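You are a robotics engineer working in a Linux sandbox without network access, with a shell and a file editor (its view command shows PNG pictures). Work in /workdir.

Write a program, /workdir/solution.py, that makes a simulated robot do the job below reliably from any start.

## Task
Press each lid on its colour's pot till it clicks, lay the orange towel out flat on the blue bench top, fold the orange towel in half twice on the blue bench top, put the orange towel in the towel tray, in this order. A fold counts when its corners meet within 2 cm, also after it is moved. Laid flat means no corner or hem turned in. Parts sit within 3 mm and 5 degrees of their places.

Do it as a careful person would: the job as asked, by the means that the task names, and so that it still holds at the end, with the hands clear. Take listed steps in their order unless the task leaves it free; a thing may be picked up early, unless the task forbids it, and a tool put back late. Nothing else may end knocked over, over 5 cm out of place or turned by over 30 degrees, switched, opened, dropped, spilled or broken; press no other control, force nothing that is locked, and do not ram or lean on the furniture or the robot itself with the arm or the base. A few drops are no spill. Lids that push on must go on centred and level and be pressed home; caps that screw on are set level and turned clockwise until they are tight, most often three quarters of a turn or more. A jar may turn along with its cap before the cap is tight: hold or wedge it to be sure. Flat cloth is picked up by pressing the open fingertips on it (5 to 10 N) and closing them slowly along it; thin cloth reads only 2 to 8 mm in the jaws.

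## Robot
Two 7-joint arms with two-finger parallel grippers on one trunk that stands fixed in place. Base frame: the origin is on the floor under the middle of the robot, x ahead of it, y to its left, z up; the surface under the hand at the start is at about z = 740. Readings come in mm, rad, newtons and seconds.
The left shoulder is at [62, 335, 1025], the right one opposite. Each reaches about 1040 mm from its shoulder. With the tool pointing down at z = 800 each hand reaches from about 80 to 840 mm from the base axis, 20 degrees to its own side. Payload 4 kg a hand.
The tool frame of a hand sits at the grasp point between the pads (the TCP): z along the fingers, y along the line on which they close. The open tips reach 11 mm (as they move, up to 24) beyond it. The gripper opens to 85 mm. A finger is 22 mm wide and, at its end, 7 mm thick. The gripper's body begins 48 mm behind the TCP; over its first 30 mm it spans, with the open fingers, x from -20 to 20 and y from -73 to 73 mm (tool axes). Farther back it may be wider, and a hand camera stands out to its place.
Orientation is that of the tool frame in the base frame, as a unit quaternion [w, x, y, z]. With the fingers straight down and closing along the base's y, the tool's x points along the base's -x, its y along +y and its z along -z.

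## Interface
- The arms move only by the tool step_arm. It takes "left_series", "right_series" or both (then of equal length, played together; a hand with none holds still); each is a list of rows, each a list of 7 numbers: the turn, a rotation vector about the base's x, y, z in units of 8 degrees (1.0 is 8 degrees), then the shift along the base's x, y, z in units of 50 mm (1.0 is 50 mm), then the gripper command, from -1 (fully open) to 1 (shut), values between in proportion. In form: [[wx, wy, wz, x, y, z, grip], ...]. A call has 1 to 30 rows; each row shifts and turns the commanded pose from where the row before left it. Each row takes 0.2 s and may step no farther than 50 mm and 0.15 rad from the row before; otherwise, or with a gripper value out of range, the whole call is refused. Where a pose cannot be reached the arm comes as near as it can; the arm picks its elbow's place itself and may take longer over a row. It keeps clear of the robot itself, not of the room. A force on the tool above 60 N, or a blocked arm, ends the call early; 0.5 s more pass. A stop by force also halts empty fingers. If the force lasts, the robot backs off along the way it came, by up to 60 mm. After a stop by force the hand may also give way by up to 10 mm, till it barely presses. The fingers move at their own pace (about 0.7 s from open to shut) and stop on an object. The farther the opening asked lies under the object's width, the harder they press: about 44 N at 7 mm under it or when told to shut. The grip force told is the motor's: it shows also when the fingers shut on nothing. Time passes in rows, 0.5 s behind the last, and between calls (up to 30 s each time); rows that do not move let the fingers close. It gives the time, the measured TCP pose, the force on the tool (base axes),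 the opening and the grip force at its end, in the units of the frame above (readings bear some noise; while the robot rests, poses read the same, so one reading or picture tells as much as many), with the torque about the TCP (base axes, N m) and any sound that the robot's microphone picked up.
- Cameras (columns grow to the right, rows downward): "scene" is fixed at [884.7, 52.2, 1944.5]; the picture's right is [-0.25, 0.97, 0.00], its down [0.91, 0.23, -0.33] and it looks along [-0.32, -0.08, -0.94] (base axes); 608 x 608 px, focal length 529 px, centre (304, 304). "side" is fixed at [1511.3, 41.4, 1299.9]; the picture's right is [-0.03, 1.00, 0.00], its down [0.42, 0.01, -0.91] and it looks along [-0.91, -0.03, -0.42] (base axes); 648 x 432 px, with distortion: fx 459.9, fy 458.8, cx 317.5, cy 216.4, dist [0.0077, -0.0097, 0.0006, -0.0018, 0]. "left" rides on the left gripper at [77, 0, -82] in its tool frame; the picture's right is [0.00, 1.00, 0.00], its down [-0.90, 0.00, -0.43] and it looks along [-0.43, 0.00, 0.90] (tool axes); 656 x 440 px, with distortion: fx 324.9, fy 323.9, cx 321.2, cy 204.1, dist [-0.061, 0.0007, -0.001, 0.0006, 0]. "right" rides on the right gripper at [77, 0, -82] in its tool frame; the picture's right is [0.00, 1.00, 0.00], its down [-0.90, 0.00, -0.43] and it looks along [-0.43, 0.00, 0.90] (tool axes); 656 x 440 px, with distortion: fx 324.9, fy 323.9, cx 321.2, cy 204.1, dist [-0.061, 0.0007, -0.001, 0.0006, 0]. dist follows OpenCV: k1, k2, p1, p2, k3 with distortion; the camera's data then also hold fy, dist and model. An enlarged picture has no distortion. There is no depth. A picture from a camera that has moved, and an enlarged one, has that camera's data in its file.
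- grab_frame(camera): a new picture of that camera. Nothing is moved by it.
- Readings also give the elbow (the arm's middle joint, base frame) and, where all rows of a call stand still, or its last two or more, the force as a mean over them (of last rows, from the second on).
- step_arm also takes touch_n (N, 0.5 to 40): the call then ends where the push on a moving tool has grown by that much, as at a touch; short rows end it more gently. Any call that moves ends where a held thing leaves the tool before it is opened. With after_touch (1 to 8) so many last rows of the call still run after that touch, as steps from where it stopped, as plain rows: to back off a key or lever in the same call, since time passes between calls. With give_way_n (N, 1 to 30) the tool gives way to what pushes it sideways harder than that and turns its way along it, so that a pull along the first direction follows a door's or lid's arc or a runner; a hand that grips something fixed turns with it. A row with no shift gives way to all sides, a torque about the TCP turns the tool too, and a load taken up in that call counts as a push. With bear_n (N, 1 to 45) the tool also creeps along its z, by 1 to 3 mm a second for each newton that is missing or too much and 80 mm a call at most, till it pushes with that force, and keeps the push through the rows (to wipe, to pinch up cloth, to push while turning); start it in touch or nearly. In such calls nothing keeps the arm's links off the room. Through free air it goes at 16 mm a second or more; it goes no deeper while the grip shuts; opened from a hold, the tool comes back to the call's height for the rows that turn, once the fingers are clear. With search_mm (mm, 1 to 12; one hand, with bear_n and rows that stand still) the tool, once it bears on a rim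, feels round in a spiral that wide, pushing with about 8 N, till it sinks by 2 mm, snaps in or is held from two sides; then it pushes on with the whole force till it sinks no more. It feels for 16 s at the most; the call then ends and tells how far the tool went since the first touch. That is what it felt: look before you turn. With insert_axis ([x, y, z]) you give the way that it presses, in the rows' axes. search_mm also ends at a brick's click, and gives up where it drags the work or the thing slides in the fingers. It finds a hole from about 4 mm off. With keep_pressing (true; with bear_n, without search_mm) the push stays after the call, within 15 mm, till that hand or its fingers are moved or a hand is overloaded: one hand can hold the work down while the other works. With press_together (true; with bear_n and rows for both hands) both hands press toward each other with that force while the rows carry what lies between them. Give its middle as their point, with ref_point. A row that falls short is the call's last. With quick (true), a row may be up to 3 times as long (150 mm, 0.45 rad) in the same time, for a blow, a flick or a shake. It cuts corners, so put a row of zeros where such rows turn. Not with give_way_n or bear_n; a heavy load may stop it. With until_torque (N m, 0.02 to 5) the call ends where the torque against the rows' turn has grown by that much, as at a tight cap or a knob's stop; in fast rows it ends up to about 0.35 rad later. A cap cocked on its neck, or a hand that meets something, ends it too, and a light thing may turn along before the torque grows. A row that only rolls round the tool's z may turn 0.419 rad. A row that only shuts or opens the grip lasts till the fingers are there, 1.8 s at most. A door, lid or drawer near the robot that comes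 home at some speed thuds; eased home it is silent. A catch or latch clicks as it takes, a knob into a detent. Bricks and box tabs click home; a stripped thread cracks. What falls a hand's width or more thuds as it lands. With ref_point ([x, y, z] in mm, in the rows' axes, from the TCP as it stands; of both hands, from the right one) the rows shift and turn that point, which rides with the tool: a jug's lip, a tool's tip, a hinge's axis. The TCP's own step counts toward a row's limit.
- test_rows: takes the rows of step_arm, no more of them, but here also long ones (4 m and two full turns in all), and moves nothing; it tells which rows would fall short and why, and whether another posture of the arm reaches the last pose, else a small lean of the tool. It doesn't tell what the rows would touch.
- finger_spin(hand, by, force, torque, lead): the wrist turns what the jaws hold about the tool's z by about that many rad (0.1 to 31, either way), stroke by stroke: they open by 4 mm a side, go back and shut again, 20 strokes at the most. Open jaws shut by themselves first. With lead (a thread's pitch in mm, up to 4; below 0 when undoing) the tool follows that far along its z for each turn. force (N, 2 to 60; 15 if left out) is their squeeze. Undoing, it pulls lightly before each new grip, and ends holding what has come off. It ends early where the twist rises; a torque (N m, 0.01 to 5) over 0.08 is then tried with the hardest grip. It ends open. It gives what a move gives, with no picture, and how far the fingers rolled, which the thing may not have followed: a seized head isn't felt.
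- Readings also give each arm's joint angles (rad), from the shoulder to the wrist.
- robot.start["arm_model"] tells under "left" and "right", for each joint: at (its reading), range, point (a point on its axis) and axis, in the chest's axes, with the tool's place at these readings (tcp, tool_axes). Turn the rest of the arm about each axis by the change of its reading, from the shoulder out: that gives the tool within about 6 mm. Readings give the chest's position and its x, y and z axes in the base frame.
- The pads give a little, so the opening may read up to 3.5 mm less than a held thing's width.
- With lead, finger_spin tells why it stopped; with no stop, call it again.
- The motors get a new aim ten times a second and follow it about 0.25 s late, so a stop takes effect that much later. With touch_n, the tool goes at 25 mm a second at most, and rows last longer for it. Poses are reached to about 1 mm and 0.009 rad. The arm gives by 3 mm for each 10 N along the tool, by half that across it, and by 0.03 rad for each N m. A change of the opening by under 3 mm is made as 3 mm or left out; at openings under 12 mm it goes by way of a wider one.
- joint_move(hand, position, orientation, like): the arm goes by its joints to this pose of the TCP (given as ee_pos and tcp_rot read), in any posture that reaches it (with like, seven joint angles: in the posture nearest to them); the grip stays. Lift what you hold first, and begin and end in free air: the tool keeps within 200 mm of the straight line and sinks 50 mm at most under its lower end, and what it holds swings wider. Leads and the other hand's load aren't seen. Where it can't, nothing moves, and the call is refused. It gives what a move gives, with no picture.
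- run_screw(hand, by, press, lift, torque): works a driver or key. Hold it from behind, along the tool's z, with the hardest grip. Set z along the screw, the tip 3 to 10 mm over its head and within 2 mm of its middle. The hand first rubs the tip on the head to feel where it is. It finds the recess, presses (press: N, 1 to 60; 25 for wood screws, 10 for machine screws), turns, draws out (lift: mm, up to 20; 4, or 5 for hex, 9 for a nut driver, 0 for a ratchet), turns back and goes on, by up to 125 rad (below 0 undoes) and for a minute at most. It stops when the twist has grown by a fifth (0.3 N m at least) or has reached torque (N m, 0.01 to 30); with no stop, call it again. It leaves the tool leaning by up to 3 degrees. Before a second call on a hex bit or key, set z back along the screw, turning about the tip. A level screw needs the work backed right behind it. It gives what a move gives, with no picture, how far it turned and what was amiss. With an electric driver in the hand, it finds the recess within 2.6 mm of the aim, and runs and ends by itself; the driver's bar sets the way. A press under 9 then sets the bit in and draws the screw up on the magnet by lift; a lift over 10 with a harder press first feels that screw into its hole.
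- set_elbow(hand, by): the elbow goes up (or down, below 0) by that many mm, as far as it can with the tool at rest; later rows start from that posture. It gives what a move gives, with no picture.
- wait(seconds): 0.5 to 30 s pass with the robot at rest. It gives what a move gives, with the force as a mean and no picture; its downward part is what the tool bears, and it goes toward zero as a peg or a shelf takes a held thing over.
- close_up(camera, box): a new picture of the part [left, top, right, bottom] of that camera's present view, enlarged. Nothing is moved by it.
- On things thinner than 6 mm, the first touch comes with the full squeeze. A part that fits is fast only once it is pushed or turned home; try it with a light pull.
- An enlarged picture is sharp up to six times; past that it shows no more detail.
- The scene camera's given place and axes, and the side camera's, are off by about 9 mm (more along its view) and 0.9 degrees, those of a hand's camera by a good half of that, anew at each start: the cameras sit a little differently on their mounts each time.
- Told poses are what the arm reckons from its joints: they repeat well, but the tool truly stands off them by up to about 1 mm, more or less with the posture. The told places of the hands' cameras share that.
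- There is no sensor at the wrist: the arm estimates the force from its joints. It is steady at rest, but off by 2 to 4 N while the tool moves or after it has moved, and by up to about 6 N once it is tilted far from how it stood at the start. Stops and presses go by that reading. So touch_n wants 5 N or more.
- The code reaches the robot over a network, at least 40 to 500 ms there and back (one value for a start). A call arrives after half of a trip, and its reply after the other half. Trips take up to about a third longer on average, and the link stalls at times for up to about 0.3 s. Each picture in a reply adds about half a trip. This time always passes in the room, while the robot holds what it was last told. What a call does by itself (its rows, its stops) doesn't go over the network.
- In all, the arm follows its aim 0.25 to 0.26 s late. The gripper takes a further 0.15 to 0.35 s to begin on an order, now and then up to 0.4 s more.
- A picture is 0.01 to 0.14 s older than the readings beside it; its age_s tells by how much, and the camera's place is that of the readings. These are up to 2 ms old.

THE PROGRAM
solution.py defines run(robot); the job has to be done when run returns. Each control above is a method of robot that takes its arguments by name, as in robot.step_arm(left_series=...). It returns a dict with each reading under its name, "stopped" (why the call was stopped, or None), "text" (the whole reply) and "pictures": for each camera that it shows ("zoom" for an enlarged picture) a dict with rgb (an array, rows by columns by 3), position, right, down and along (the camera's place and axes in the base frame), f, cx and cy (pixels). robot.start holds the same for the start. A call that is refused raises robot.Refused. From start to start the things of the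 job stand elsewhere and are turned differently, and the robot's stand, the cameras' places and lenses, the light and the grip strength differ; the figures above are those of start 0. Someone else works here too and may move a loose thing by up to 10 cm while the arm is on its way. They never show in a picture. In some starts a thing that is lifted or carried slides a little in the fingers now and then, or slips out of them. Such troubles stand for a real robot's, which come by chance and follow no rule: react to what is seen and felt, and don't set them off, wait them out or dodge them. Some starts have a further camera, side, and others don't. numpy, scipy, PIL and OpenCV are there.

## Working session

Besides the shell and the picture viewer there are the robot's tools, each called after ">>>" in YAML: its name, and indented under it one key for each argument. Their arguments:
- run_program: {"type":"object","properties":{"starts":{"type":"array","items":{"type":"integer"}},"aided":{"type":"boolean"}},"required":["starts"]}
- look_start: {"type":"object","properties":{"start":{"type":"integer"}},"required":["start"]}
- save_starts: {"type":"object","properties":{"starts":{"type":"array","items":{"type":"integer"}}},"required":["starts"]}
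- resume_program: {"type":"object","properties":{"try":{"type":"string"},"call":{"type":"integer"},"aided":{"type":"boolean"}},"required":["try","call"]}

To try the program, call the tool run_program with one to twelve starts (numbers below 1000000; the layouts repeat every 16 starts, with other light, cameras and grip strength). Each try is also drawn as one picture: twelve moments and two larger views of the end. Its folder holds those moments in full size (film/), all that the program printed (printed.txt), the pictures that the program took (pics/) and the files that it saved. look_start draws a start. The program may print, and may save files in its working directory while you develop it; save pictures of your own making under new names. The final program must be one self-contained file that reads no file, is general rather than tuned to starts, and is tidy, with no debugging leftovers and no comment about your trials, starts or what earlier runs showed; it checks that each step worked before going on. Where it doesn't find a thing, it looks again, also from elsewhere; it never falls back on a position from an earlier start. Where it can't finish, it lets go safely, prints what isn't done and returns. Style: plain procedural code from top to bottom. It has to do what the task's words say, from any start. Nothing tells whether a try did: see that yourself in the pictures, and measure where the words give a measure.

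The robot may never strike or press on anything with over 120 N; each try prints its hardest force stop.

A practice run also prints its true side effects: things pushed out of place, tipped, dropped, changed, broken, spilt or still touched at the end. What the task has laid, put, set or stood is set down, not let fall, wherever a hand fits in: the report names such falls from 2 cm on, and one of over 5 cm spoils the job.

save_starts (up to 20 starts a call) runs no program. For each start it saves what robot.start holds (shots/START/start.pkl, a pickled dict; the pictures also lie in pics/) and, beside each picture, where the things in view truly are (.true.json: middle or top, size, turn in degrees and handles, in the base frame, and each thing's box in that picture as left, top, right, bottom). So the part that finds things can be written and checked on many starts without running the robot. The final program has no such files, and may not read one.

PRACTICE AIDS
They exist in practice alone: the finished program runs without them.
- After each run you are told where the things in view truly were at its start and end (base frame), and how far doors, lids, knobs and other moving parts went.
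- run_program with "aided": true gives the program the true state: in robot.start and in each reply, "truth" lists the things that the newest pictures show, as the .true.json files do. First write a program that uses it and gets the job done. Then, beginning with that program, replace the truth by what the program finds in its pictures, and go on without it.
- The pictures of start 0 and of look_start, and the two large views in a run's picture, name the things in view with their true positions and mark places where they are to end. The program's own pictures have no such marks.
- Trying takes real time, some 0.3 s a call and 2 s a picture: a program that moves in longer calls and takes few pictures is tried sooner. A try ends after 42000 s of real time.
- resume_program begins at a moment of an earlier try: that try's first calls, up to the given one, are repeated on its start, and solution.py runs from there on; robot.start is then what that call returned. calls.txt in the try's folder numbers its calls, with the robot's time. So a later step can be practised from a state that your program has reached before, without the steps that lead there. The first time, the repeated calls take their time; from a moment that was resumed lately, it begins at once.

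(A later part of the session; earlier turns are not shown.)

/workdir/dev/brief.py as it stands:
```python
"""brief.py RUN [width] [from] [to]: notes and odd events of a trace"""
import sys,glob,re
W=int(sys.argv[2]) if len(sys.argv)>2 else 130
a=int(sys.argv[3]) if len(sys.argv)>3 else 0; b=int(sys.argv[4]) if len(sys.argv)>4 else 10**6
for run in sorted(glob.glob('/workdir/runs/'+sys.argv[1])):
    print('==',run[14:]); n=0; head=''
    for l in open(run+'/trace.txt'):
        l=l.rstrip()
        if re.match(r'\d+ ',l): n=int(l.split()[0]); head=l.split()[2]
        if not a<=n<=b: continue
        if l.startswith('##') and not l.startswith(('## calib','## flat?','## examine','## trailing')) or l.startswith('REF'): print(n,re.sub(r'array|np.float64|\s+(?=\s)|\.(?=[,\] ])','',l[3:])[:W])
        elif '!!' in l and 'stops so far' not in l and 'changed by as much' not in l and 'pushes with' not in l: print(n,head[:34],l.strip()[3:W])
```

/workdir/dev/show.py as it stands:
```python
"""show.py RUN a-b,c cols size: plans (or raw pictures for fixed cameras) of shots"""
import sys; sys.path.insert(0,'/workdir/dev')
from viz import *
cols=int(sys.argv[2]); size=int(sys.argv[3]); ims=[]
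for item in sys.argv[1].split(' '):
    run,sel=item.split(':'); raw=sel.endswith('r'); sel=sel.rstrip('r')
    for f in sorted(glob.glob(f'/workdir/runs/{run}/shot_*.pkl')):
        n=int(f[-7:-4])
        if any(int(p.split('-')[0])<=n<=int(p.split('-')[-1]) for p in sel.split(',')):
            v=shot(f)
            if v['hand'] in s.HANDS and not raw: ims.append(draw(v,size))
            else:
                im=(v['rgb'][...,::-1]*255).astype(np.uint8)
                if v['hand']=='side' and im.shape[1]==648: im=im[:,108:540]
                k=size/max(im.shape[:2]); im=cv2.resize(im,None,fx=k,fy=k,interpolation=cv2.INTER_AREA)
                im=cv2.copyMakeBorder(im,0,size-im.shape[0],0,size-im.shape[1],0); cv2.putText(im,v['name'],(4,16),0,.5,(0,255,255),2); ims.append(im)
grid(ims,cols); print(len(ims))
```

```bash
cd /workdir && for d in runs/011_*; do grep -o 'real=[0-9]*' $d/trace.txt | tail -1; done | tr '\n' ' '; python3 dev/brief.py '011_*' 110 | sed 's/; the commanded.*//; s/ lean [01]$//'
```

```text
real=2832 real=2719 real=899 real=2941 real=2864 real=3025 real=2725 real=2350 == 011_start0
8 ACTION triangle
15 pinched left [541 98] w 3.1 g 11.4
27 pinched right [ 562 -151] w 2.8 g 8.1
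29 taut False 410 [ 0 -0.6 0.8] [0.3 2.8 0 ]
42 ACTION ('hem', [(([633, 76]), 0.7), (([419, 188]), 2.0)])
49 pinched left [440 154] w 2.4 g 44.0
57 pinched right [598 90] w 0.0 g 35.4
66 pinched right [598 95] w 1.8 g 43.2
69 taut True 131 [-0.6 -5.4 0.2] [-0.2 4.7 1.2]
84 ACTION triangle
91 pinched left [559 0] w 2.4 g 6.0
103 pinched right [ 539 -139] w 3.8 g 10.7
105 taut False 405 [-1.1 -4.1 -0.3] [-0.2 4.7 1.5]
118 ACTION ('hem', [(([610, 26]), 1.1), (([419, 176]), 2.0)])
125 pinched left [429 145] w 6.6 g 22.8
133 pinched right [571 25] w 2.8 g 5.4
136 taut True 160 [ 0.5 -2.8 1.2] [-0.1 3.4 -0.1]
== 011_start1
5 ACTION triangle
12 pinched left [468 127] w 2.9 g 8.8
24 pinched right [466 17] w 4.0 g 9.1
26 taut True 342 [ 0 -3.5 2 ] [-1.5 4.2 1.1]
36 ACTION ('hem', [(([665, 193]), 0.6), (([427, 260]), 2.0)])
43 pinched left [412 216] w 3.2 g 8.8
51 pinched right [635 185] w 2.3 g 4.4 lean 28
53 carry<hoist<lay_from_hem left hand out of reach, approached as far as the arm can: row 12 (row 12: the arm would meet the other arm;
53 LOST
54 put_down<spread_towel left hand out of reach, approached as far as the arm can: row 2 (row 2: the arm would meet the other arm; s
64 ACTION triangle
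72 pinched right [699 -11] w 3.6 g 11.3 lean 3
83 LOST
93 ACTION triangle
101 pinched right [659 6] w 4.0 g 36.9
112 LOST
== 011_start2
8 ACTION ('hem', [(([513, 202]), 0.4), (([709, 69]), 2.0)])
16 pinched right [681 85] w 2.8 g 4.4 lean 10
24 pinched left [523 182] w 2.8 g 5.4
27 taut True 190 [-1.8 -2.2 -0.1] [ 1.3 1.1 -1.2]
42 ACTION ('hem', [(([642, 122]), 0.5), (([ 601, -125]), 2.0)])
46 LOST
55 ACTION ('hem', [(([643, 122]), 0.5), (([ 601, -125]), 2.0)])
59 LOST
68 ACTION ('hem', [(([642, 122]), 0.5), (([ 601, -125]), 2.0)])
72 LOST
== 011_start3
5 ACTION triangle
12 pinched left [579 132] w 3.1 g 8.8
24 pinched right [397 -45] w 3.5 g 12.5
26 taut False 409 [ 1.1 -0.6 -0.1] [ 1.2 2.4 -3.5]
39 ACTION triangle
47 pinched right [ 458 -127] w 1.6 g 1.8
56 pinched right [ 460 -127] w 0.4 g 1.3
65 pinched right [ 463 -126] w 2.7 g 6.4
77 pinched left [436 119] w 0.0 g 33.7
86 pinched left [440 118] w 2.7 g 4.7
88 taut False 412 [ 0.3 -0.4 -0.6] [ 2.4 2.2 -2 ]
101 ACTION ('hem', [(([326, 192]), 1.0), (([544, 66]), 0.5)])
109 pinched right [511 57] w 2.3 g 9.3
117 pinched left [352 168] w 3.9 g 42.0
120 taut True 168 [ 0.9 -0.1 -1.9] [-0.9 1.2 -1.8]
135 ACTION triangle
142 pinched left [482 95] w 3.5 g 41.4
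154 pinched right [411 3] w 8.6 g 37.0
156 taut True 316 [ 1.4 -3.4 -1.5] [ 1.7 4.2 -1 ]
== 011_start4
5 ACTION triangle
12 pinched left [594 109] w 3.5 g 4.3
24 pinched right [455 -24] w 4.4 g 3.9
26 taut True 331 [-0.2 -4.3 -0.1] [-1.9 3.3 -1.7]
36 ACTION ('hem', [(([581, 232]), 0.6), (([363, 251]), 2.0)])
43 pinched left [380 228] w 2.4 g 22.8
51 pinched right [557 212] w 4.0 g 2.8 lean 16
53 carry<hoist<lay_from_hem stopped in row 12 (left hand): the arm was blocked (arm near the other arm)
53 LOST
54 put_down<spread_towel left hand out of reach, approached as far as the arm can: row 4 (row 4: the arm would meet the other arm; s
63 ACTION triangle
70 pinched left [593 31] w 4.0 g 4.7
81 LOST
90 ACTION triangle
98 pinched right [394 -1] w 9.2 g 22.7
116 pinched left [486 -37] w 0.0 g 18.2
125 pinched left [487 -42] w 0.9 g 1.5
134 pinched left [488 -50] w 2.0 g 22.3
136 tauten<lay_as_triangle<spread_towe stopped in row 22 (left hand): the held thing left the tool
136 taut True 371 [-0.7 1.1 -0.1] [ 1 -0.8 0.2]
137 LOST
== 011_start5
8 ACTION triangle
16 pinched right [459 -70] w 3.5 g 34.3
27 LOST
37 ACTION triangle
45 pinched right [585 -51] w 2.7 g 3.4
57 pinched left [483 -49] w 2.3 g 4.9
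59 taut True 332 [-0.1 0.4 0 ] [ 0.6 -0.8 1.3]
69 ACTION ('hem', [(([ 586, -150]), 0.7), (([ 382, -273]), 0.7)])
71 travel<look<take_corner right hand out of reach, approached as far as the arm can: row 7 (row 7: joint 4 at its end (1 is at the sh
72 USED joint_move it found no way there; nothing moved
78 pinched right [ 383 -232] w 3.5 g 13.1
86 pinched left [ 545 -163] w 2.3 g 5.5
89 taut True 159 [-0.9 -2.5 -0.3] [0.1 2.1 0 ]
104 ACTION ('hem', [(([728, 44]), 0.4), (([ 721, -183]), 0.8)])
112 pinched right [ 692 -162] w 3.9 g 11.5
120 pinched left [716 16] w 0.0 g 0.8 lean 4
129 pinched left [717 11] w 2.7 g 6.3 lean 7
132 taut True 147 [ 0.3 -2.9 0.2] [-0.3 0.8 -0.2]
== 011_start6
8 ACTION triangle
16 pinched right [628 -47] w 3.2 g 3.9
28 pinched left [536 1] w 5.7 g 4.7
30 taut True 355 [ 0.5 -6.3 -1.7] [1.6 6.2 2.1]
43 ACTION ('hem', [(([592, -34]), 0.5), (([ 416, -183]), 2.0)])
51 pinched right [ 424 -147] w 1.9 g 25.1
59 pinched left [558 -34] w 0.0 g 20.4
68 pinched left [558 -34] w 0.0 g 19.7
77 pinched left [558 -34] w 0.0 g 20.6
79 LOST
89 ACTION triangle
96 pinched left [663 -72] w 3.5 g 24.7 lean 6
108 pinched right [487 -34] w 3.2 g 3.7
110 taut True 384 [ 3 -1.2 -0.6] [1.1 3.3 1.8]
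123 ACTION triangle
131 pinched right [445 -12] w 1.9 g 24.7
142 LOST
== 011_start8
9 sides [120 130 192 217] area 0.253
9 ACTION triangle
17 pinched right [467 -85] w 4.8 g 5.5
28 LOST
37 ACTION triangle
45 pinched left [498 -71] w 5.9 g 24.7
56 LOST
66 ACTION triangle
74 pinched left [ 557 -123] w 0.7 g 40.4
83 pinched left [ 561 -128] w 1.5 g 3.0
92 pinched left [ 557 -129] w 3.3 g 9.5
104 pinched right [ 464 -155] w 1.9 g 39.1
106 taut False 406 [-0.5 -5.3 0.4] [ 0.1 4.1 -1 ]
116 ACTION ('hem', [(([274, 54]), 0.6), (([464, -76]), 2.0)])
119 LOST
```

```bash
cd /workdir && sed -n '/^25 /,/^42 /p' runs/011_start2/trace.txt | sed 's/ q=.*//; s/; the commanded.*//' | cut -c1-150 | grep -v '^##' | head -64; python3 dev/show.py '011_start2:28-42 011_start0:70-84,137-147 011_start5:90-104,133-144 011_start3:121-135' 6 320
```

```text
25 step carry<hoist<lay_from_hem left_=3 right=3 t=73.2 real=450
     l [523.6, 182.3, 786.5] F=[1.2, 0.2, -0.8] w=2.8 g=5.5
     r [650.9, 105.1, 798.3] F=[0.5, -2.8, -0.5] w=2.4 g=4.0
     towel [[586, 20, 741], [705, -27, 742], [656, 71, 758], [521, 188, 752]] open=0.29 top=804.0
26 step carry<hoist<lay_from_hem left_=17 right=17 t=77.4 real=501
     l [557.6, 106.8, 1195.5] F=[1.5, -0.6, -1.1] w=2.8 g=5.5
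     r [555.6, -41.6, 1195.9] F=[0.5, -1.8, -1.2] w=2.4 g=3.8
     towel [[548, 124, 795], [486, -39, 826], [534, -57, 1148], [564, 111, 1161]] open=0.14 top=1196.0
27 step tauten<lay_from_hem<spread_towel left_=16 right=16 touch=5 t=80.6 real=549
     l [556.5, 133.6, 1195.2] F=[-1.8, -2.2, -0.1] w=2.8 g=5.5
     r [555.9, -69.1, 1195.5] F=[1.3, 1.1, -1.2] w=2.8 g=3.2
     !! stopped in row 13 (left hand): the force on the tool changed by as much as was asked
     towel [[530, 134, 791], [484, -103, 824], [533, -78, 1145], [563, 138, 1161]] open=0.14 top=1193.0
28 step carry<tauten<lay_from_hem left_=1 right=1 t=81.5 real=558
     l [558.3, 131.0, 1195.4] F=[0.1, 1.0, -0.8] w=2.8 g=5.2
     r [555.9, -64.9, 1195.9] F=[1.2, -3.1, -0.7] w=2.4 g=3.6
     towel [[536, 133, 792], [490, -107, 825], [532, -76, 1146], [565, 136, 1161]] open=0.14 top=1194.0
29 step carry<lay_from_hem<spread_towel left_=11 right=11 t=84.4 real=586
     l [745.9, 131.5, 1179.6] F=[-0.3, 0.7, 0.1] w=2.8 g=5.1
     r [746.6, -66.4, 1179.1] F=[-0.2, -1.6, 0.8] w=2.4 g=3.4
     towel [[711, 139, 769], [662, -104, 803], [740, -71, 1123], [765, 133, 1150]] open=0.14 top=1189.0
30 grab side_view<lay_from_hem<spread_towel camer=side
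31 step carry<lay_from_hem<spread_towel left_=27 right=27 t=90.9 real=660
     l [302.9, 127.7, 784.7] F=[-0.2, 0.6, -2.3] w=2.8 g=5.4
     r [302.4, -62.3, 785.0] F=[1.2, -2.5, -0.4] w=2.4 g=3.4
     towel [[648, 126, 741], [565, -128, 741], [293, -80, 749], [305, 135, 750]] open=0.78 top=789.0
32 step set_opening<let_go<lay_from_hem left_=1 right=1 t=92.6 real=680
     l [303.3, 127.7, 784.2] F=[0.6, 0.5, -2.2] w=55.3 g=0.1
     r [302.7, -61.9, 784.8] F=[1.2, -2.5, -0.1] w=55.6 g=0.0
     towel [[642, 126, 741], [561, -127, 741], [294, -88, 593], [279, 182, 650]] open=0.74 top=755.0
33 step let_go<lay_from_hem<spread_towel left_=4 right=4 t=94.1 real=696
     l [303.0, 127.5, 855.3] F=[-0.3, 0.5, 0.3] w=55.3 g=0.0
     r [303.2, -62.1, 855.4] F=[0.8, -1.9, -0.4] w=55.6 g=0.1
     towel [[642, 126, 741], [561, -127, 741], [308, -90, 591], [307, 187, 641]] open=0.72 top=755.0
34 grab side_view<lay_from_hem<spread_towel camer=side
35 step draw_out<lay_from_hem<spread_towel left_=10 right=10 t=97.2 real=710
     l [654.5, 143.3, 777.3] F=[1.0, 0.2, -0.2] w=0.0 g=20.2
     r [652.3, -76.3, 778.2] F=[0.6, -2.1, 0.5] w=0.0 g=18.7
     towel [[642, 126, 741], [561, -127, 741], [307, -90, 591], [304, 187, 642]] open=0.72 top=755.0
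36 step draw_out<lay_from_hem<spread_towel left_=4 right=4 touch=6 t=99.3 real=715
     l [652.6, 143.6, 764.1] F=[-0.1, 0.1, 0.2] w=0.0 g=20.0
     r [653.7, -76.4, 764.4] F=[1.1, -3.6, 0.1] w=0.0 g=19.4
     !! stopped in row 4 (right hand): the force on the tool changed by as much as was asked
37 step draw_out<lay_from_hem<spread_towel left_=13 right=13 bear_=6 t=102.6 real=725
     l [755.4, 142.3, 764.8] F=[-3.5, -0.5, 4.1] w=0.0 g=20.4
     r [753.0, -76.0, 765.4] F=[-3.5, -1.7, 7.1] w=0.0 g=19.3
38 step draw_out<lay_from_hem<spread_towel left_=4 right=4 t=104.2 real=730
     l [756.3, 143.1, 811.7] F=[-0.5, -0.8, -1.8] w=0.0 g=20.8
     r [753.4, -77.7, 811.8] F=[0.8, -2.9, -0.8] w=0.0 g=19.3
39 step travel<park<park_if_near right=16 t=108.3 real=740
     r [392.2, -554.7, 1000.1] F=[1.0, -1.6, -1.1] w=85.0 g=0.1
40 step travel<look<overview left_=17 t=112.4 real=749
     l [558.6, 123.9, 1155.1] F=[2.0, -0.1, 1.1] w=85.0 g=0.1
41 step snap<look<overview left_=1 t=113.3 real=751
     l [559.7, 123.7, 1154.7] F=[1.1, -1.0, 0.6] w=85.0 g=0.3
42 grab snap<look<overview<spread_towel camer=left
16
```

View /workdir/v/a.png

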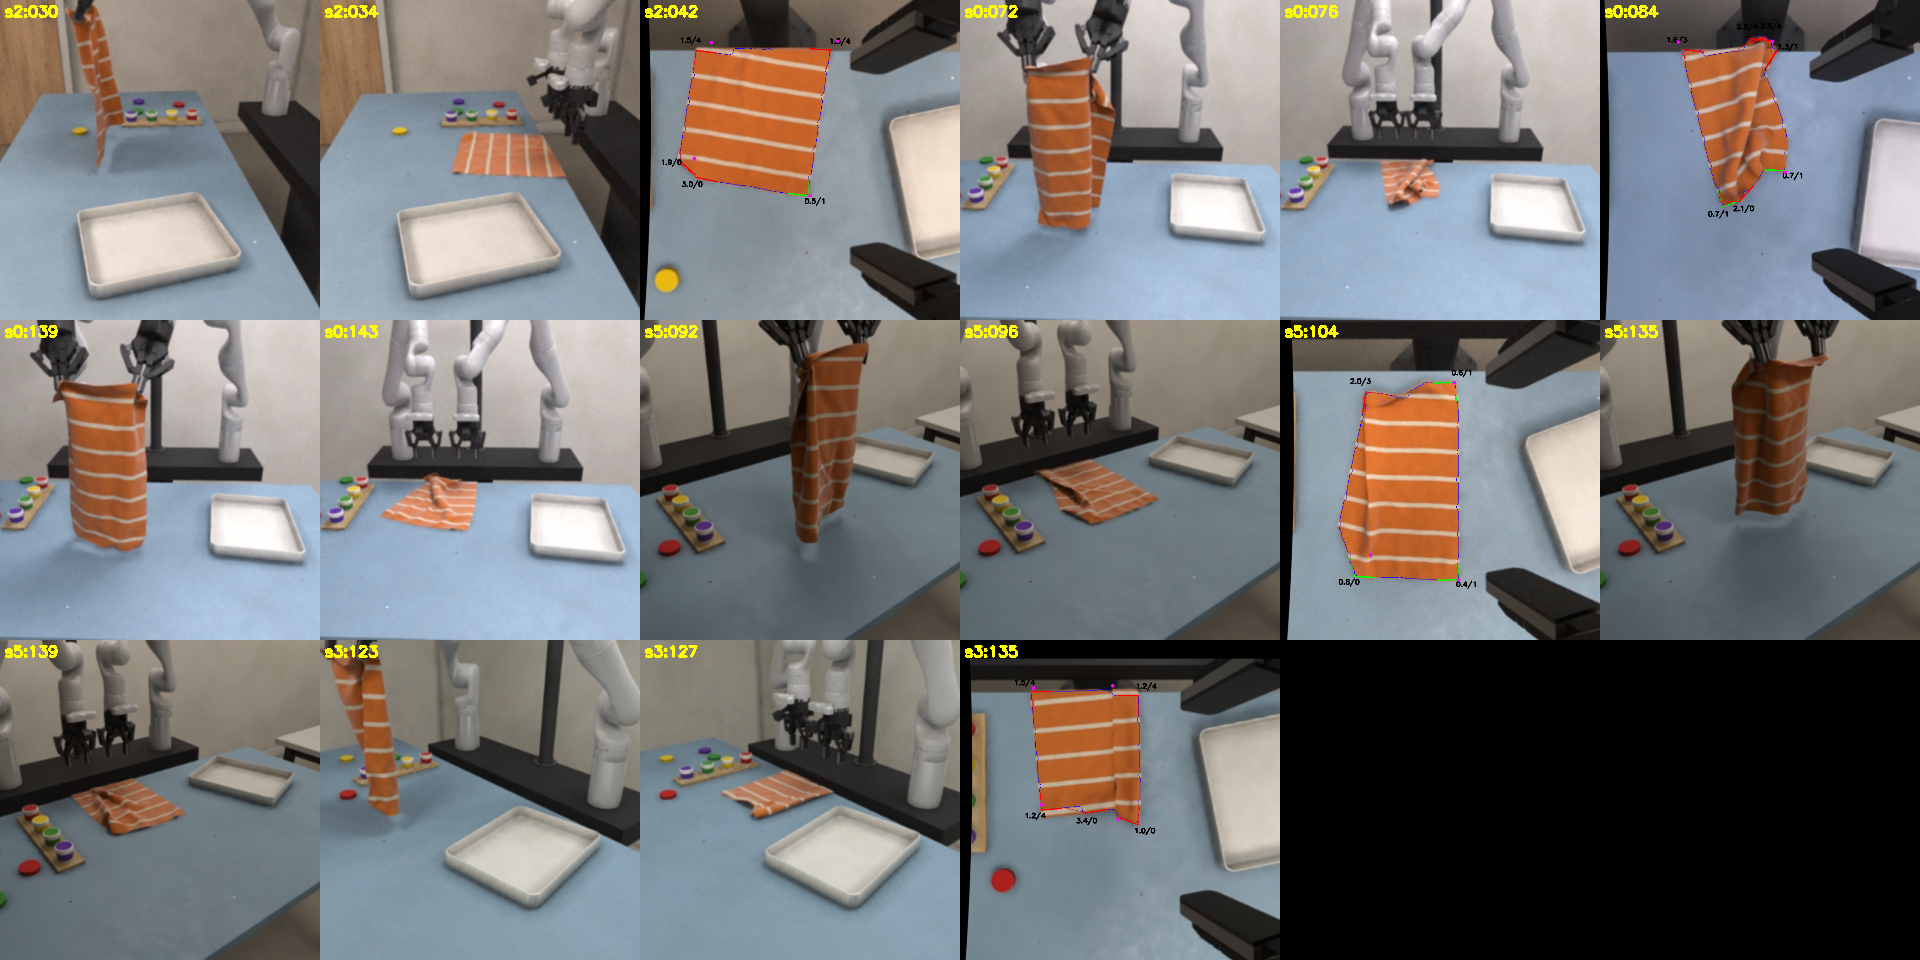

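```bash
cd /workdir && cat > dev/pinches.py <<'EOF'
"""pinches.py RUNGLOB: one line per pinch: touch height, closing height, forces, result"""
import sys,glob,re,ast
for run in sorted(glob.glob('/workdir/runs/'+sys.argv[1])):
    L=open(run+'/trace.txt').read().split('\n'); flaw=''; hist=[]
    for i,l in enumerate(L):
        if l.startswith('## examine'):
            m=re.search(r'array\(\[([^\]]*)\]\)\)',l); flaw=round(max(map(float,m.group(1).split(','))),1) if m else '-'
        if re.match(r'\d+ step pinch',l) and ('touch' in l or 'bear' in l):
            m=re.match(r'\s+(\w) (\[.*?\]) F=(\[.*?\]) w=(\S+) g=(\S+)',L[i+1]); t=float(re.search(r' t=(\S+)',l).group(1))
            hist.append((l.split()[0],m.group(1),ast.literal_eval(m.group(2)),ast.literal_eval(m.group(3)),m.group(4),m.group(5),t,l.split()[2].split('<')[-2:]))
        if l.startswith('## pinched') and hist:
            a,b=hist[0],hist[-1]; hist=[]
            print(run[-2:].strip('t'),b[0],b[1],'flaw',flaw,'z',a[2][2],b[2][2],'Fz',a[3][2],b[3][2],'dt %.1f'%(b[6]-a[6]),'w',b[4],'g',b[5],l.split()[-1])
EOF
python3 dev/pinches.py '011_*' | awk '$5<1.1 || $15<1.8' ; grep -h -E '^## (trailing|examine)|LOST' runs/011_start{1,8,5}/trace.txt | grep -B3 LOST | sed 's/array//g; s/  */ /g' | cut -c1-200
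```

```text
0 15 l flaw 0.5 z 764.1 766.2 Fz 1.6 6.7 dt 9.8 w 3.1 g 11.4 0
0 27 r flaw 0.5 z 763.4 765.3 Fz 0.9 7.6 dt 8.5 w 2.8 g 8.1 0
0 57 r flaw 0.5 z 763.6 765.3 Fz 1.8 7.9 dt 4.3 w 0.0 g 35.4 1
0 66 r flaw 0.5 z 763.3 765.1 Fz 5.0 7.0 dt 4.9 w 1.8 g 43.2 1
0 91 l flaw 0.4 z 763.4 765.4 Fz 6.8 7.5 dt 8.5 w 2.4 g 6.0 0
0 103 r flaw 0.5 z 764.6 766.8 Fz 2.8 7.6 dt 8.5 w 3.8 g 10.7 0
0 125 l flaw 0.9 z 763.8 765.8 Fz 2.2 6.8 dt 9.9 w 6.6 g 22.8 0
1 12 l flaw 0.5 z 763.3 765.6 Fz 2.4 7.0 dt 11.6 w 2.9 g 8.8 0
1 24 r flaw 0.9 z 766.4 768.2 Fz 2.0 7.2 dt 8.6 w 4.0 g 9.1 1
1 51 r flaw 0.6 z 766.4 767.2 Fz 1.3 8.5 dt 9.8 w 2.3 g 4.4 28
2 16 r flaw 1.0 z 765.4 767.0 Fz 0.5 7.5 dt 9.7 w 2.8 g 4.4 10
2 24 l flaw 0.4 z 763.3 765.8 Fz 5.2 7.0 dt 10.3 w 2.8 g 5.4 0
3 12 l flaw 0.7 z 763.2 765.5 Fz 3.7 6.6 dt 10.0 w 3.1 g 8.8 1
3 47 r flaw 0.3 z 763.7 765.7 Fz 0.7 6.9 dt 8.8 w 1.6 g 1.8 0
3 56 r flaw 0.3 z 763.5 765.7 Fz 0.7 7.9 dt 9.2 w 0.4 g 1.3 0
3 65 r flaw 0.3 z 763.3 765.4 Fz 4.1 8.3 dt 8.4 w 2.7 g 6.4 1
3 77 l flaw 0.5 z 763.0 764.9 Fz 1.1 7.8 dt 4.6 w 0.0 g 33.7 0
3 86 l flaw 0.5 z 763.0 765.0 Fz 1.4 7.1 dt 9.6 w 2.7 g 4.7 0
3 109 r flaw 0.4 z 763.9 765.7 Fz 0.5 6.0 dt 9.7 w 2.3 g 9.3 0
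3 117 l flaw 0.5 z 763.4 765.5 Fz 1.7 6.7 dt 4.6 w 3.9 g 42.0 0
3 142 l flaw 0.7 z 764.7 766.7 Fz 1.0 6.7 dt 4.4 w 3.5 g 41.4 0
4 12 l flaw 1.0 z 764.1 766.3 Fz 2.4 6.9 dt 8.5 w 3.5 g 4.3 0
4 24 r flaw 0.4 z 764.5 766.6 Fz 2.4 8.4 dt 8.5 w 4.4 g 3.9 0
4 43 l flaw 0.9 z 763.7 765.8 Fz 4.2 7.0 dt 4.7 w 2.4 g 22.8 1
4 51 r flaw 0.4 z 764.2 765.9 Fz 2.0 7.3 dt 8.9 w 4.0 g 2.8 16
4 116 l flaw 0.3 z 763.7 765.0 Fz 1.2 7.8 dt 4.1 w 0.0 g 18.2 0
4 125 l flaw 0.4 z 763.4 765.7 Fz 2.5 6.0 dt 8.5 w 0.9 g 1.5 0
4 134 l flaw 0.5 z 763.2 765.6 Fz 5.3 7.2 dt 5.5 w 2.0 g 22.3 1
5 16 r flaw 1.0 z 768.3 768.5 Fz 2.5 7.6 dt 4.2 w 3.5 g 34.3 0
5 57 l flaw 0.8 z 763.6 765.8 Fz 2.4 7.2 dt 10.0 w 2.3 g 4.9 0
5 86 l flaw 0.5 z 763.6 765.5 Fz 4.8 7.5 dt 9.0 w 2.3 g 5.5 0
5 112 r flaw 0.9 z 763.6 766.0 Fz 3.8 7.7 dt 8.6 w 3.9 g 11.5 0
5 120 l flaw 0.3 z 764.2 766.0 Fz 1.5 6.8 dt 10.2 w 0.0 g 0.8 4
5 129 l flaw 0.4 z 764.2 766.6 Fz 4.8 7.1 dt 10.0 w 2.7 g 6.3 7
6 59 l flaw 0.4 z 793.3 788.9 Fz 1.7 7.6 dt 3.9 w 0.0 g 20.4 1
6 68 l flaw 0.3 z 791.1 786.5 Fz 1.6 5.9 dt 3.7 w 0.0 g 19.7 1
6 77 l flaw 0.4 z 788.5 783.5 Fz -0.5 6.7 dt 3.7 w 0.0 g 20.6 1
6 96 l flaw 0.6 z 766.1 768.5 Fz 2.0 7.0 dt 4.9 w 3.5 g 24.7 6
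6 108 r flaw 0.4 z 765.0 767.3 Fz 3.5 6.8 dt 8.7 w 3.2 g 3.7 0
6 131 r flaw 0.9 z 764.6 766.8 Fz 2.7 7.8 dt 6.1 w 1.9 g 24.7 0
8 45 l flaw 0.8 z 764.8 767.4 Fz 2.6 6.5 dt 5.6 w 5.9 g 24.7 0
8 74 l flaw 0.4 z 765.3 767.0 Fz 2.4 6.8 dt 4.4 w 0.7 g 40.4 0
8 83 l flaw 0.4 z 765.6 767.3 Fz 1.4 6.3 dt 9.6 w 1.5 g 3.0 0
8 92 l flaw 0.9 z 765.7 767.4 Fz 3.3 6.8 dt 9.8 w 3.3 g 9.5 0
8 104 r flaw 0.3 z 765.3 767.0 Fz 0.7 6.6 dt 5.6 w 1.9 g 39.1 0
## examine right [449. -12.] [(([448., -14.]), ([0.87, 0.4 , 0.72, 0.11, 0. ]))]
## examine left [427. 260.] [(([394., 247.]), ([1.91, 0.92, 0.47, 0. , 0. ]))]
## examine right [665. 193.] [(([667., 201.]), ([0.16, 0.59, 0.29, 0. , 0. ]))]
## LOST
## examine right [739. -27.] [(([731., -27.]), ([0.61, 1.13, 0.4 , 0. , 1.25]))]
## trailing []
## trailing []
## LOST
## examine right [695. -8.] [(([692., -6.]), ([1.49, 0.66, 0.53, 1.47, 0. ]))]
## trailing []
## trailing []
## LOST
## examine right [430. -91.] [(([432., -89.]), ([0.08, 1.28, 0.26, 0.74, 1.04]))]
## trailing []
## trailing []
## LOST
## examine left [502. -32.] [(([505., -36.]), ([0.78, 0.47, 0.3 , 0. , 0. ]))]
## trailing []
## trailing []
## LOST
--
## trailing [(([ 490., -176.]), ([0. , 0.55, 0.35, 0. , 0. ])), (([ 370., -137.]), ([1.8 , 0.88, 0.31, 1.37, 0.62])), (([ 416., -180.]), ([1.97, 0.94, 1.32, 1.16, 0.62]))]
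## examine right [ 490. -176.] [(([ 491., -177.]), ([0.06, 0.33, 0.26, 0. , 0. ]))]
## examine right [464. -76.] []
## LOST
## examine right [427. -73.] [(([424., -74.]), ([0.5 , 0.87, 0.42, 0.89, 1.04]))]
## trailing []
## trailing []
## LOST
```

```bash
cd /workdir && python3 dev/show.py '011_start6:54-66 011_start0:52-54 011_start1:73-83,102-112 011_start8:18-28,46-56 011_start5:17-27' 6 320
```

```text
13
```

View /workdir/v/a.png

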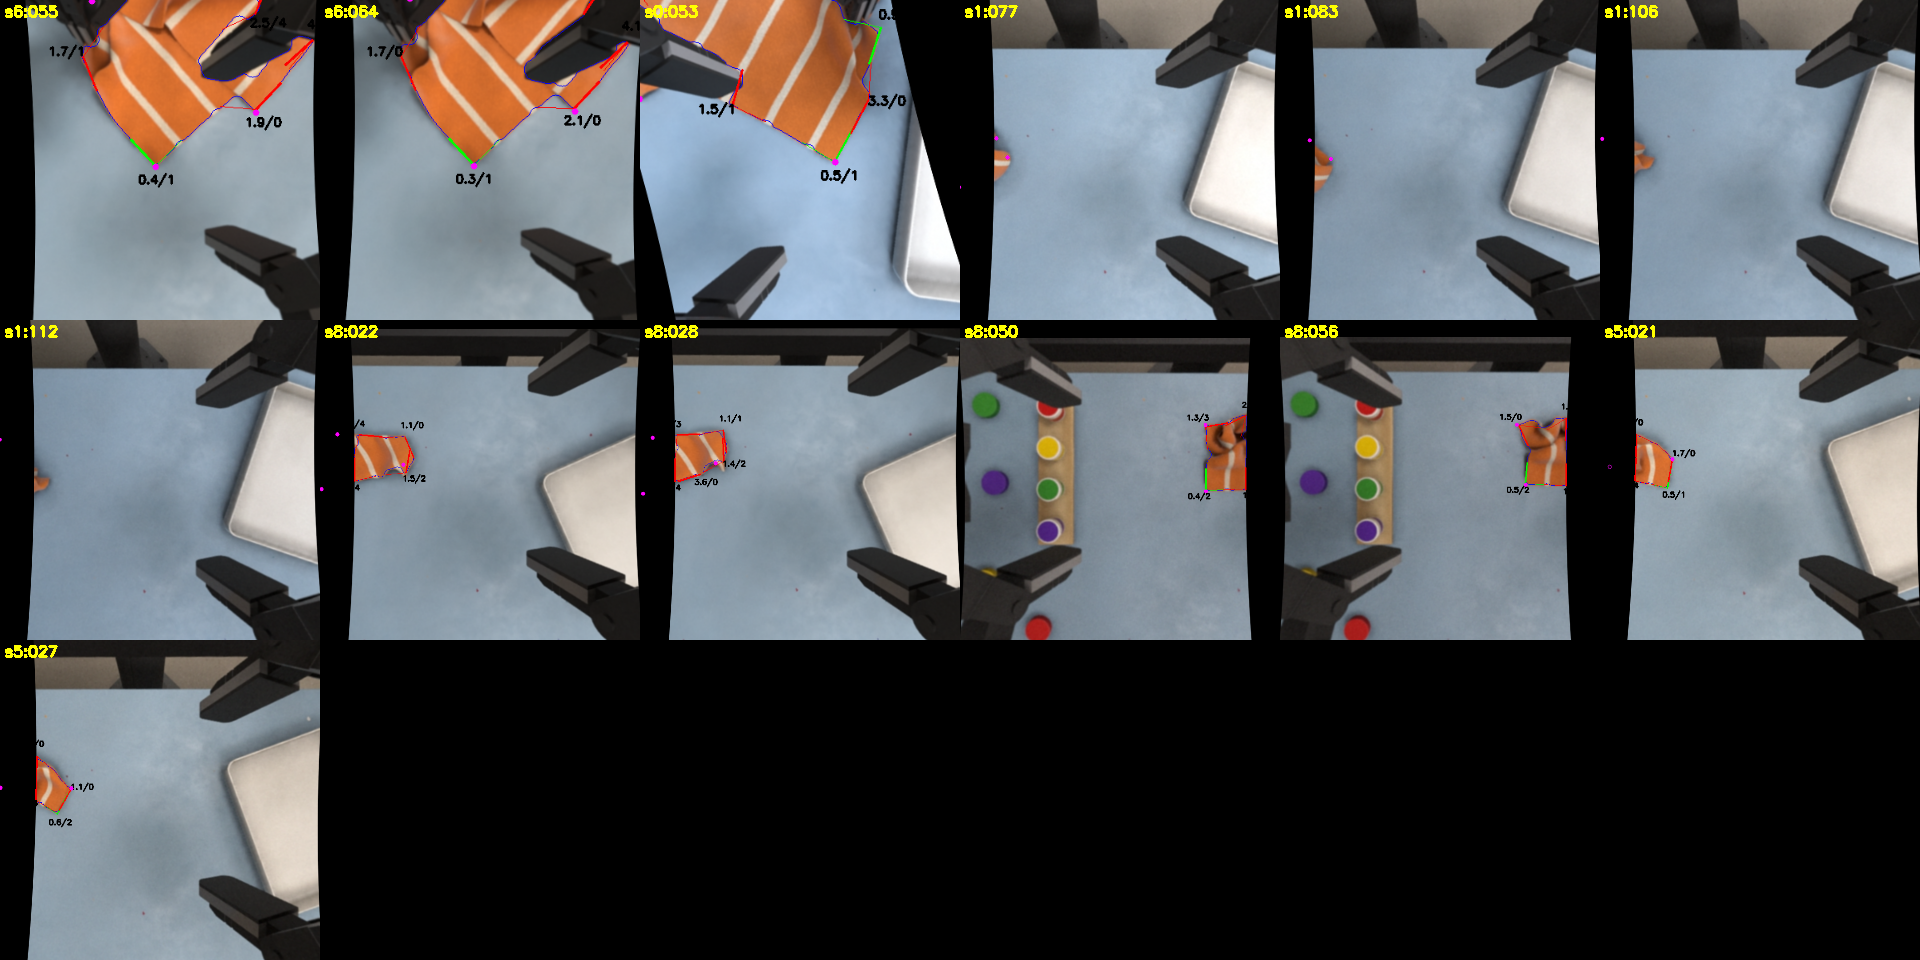

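```bash
cd /workdir && python3 dev/show.py '011_start2:43-46 011_start8:116-119 011_start3:39,101 011_start6:123 011_start1:36' 4 400; grep -E '^## examine' runs/011_start2/trace.txt | tail -1
```

```text
7
## examine right [ 601. -125.] []
```

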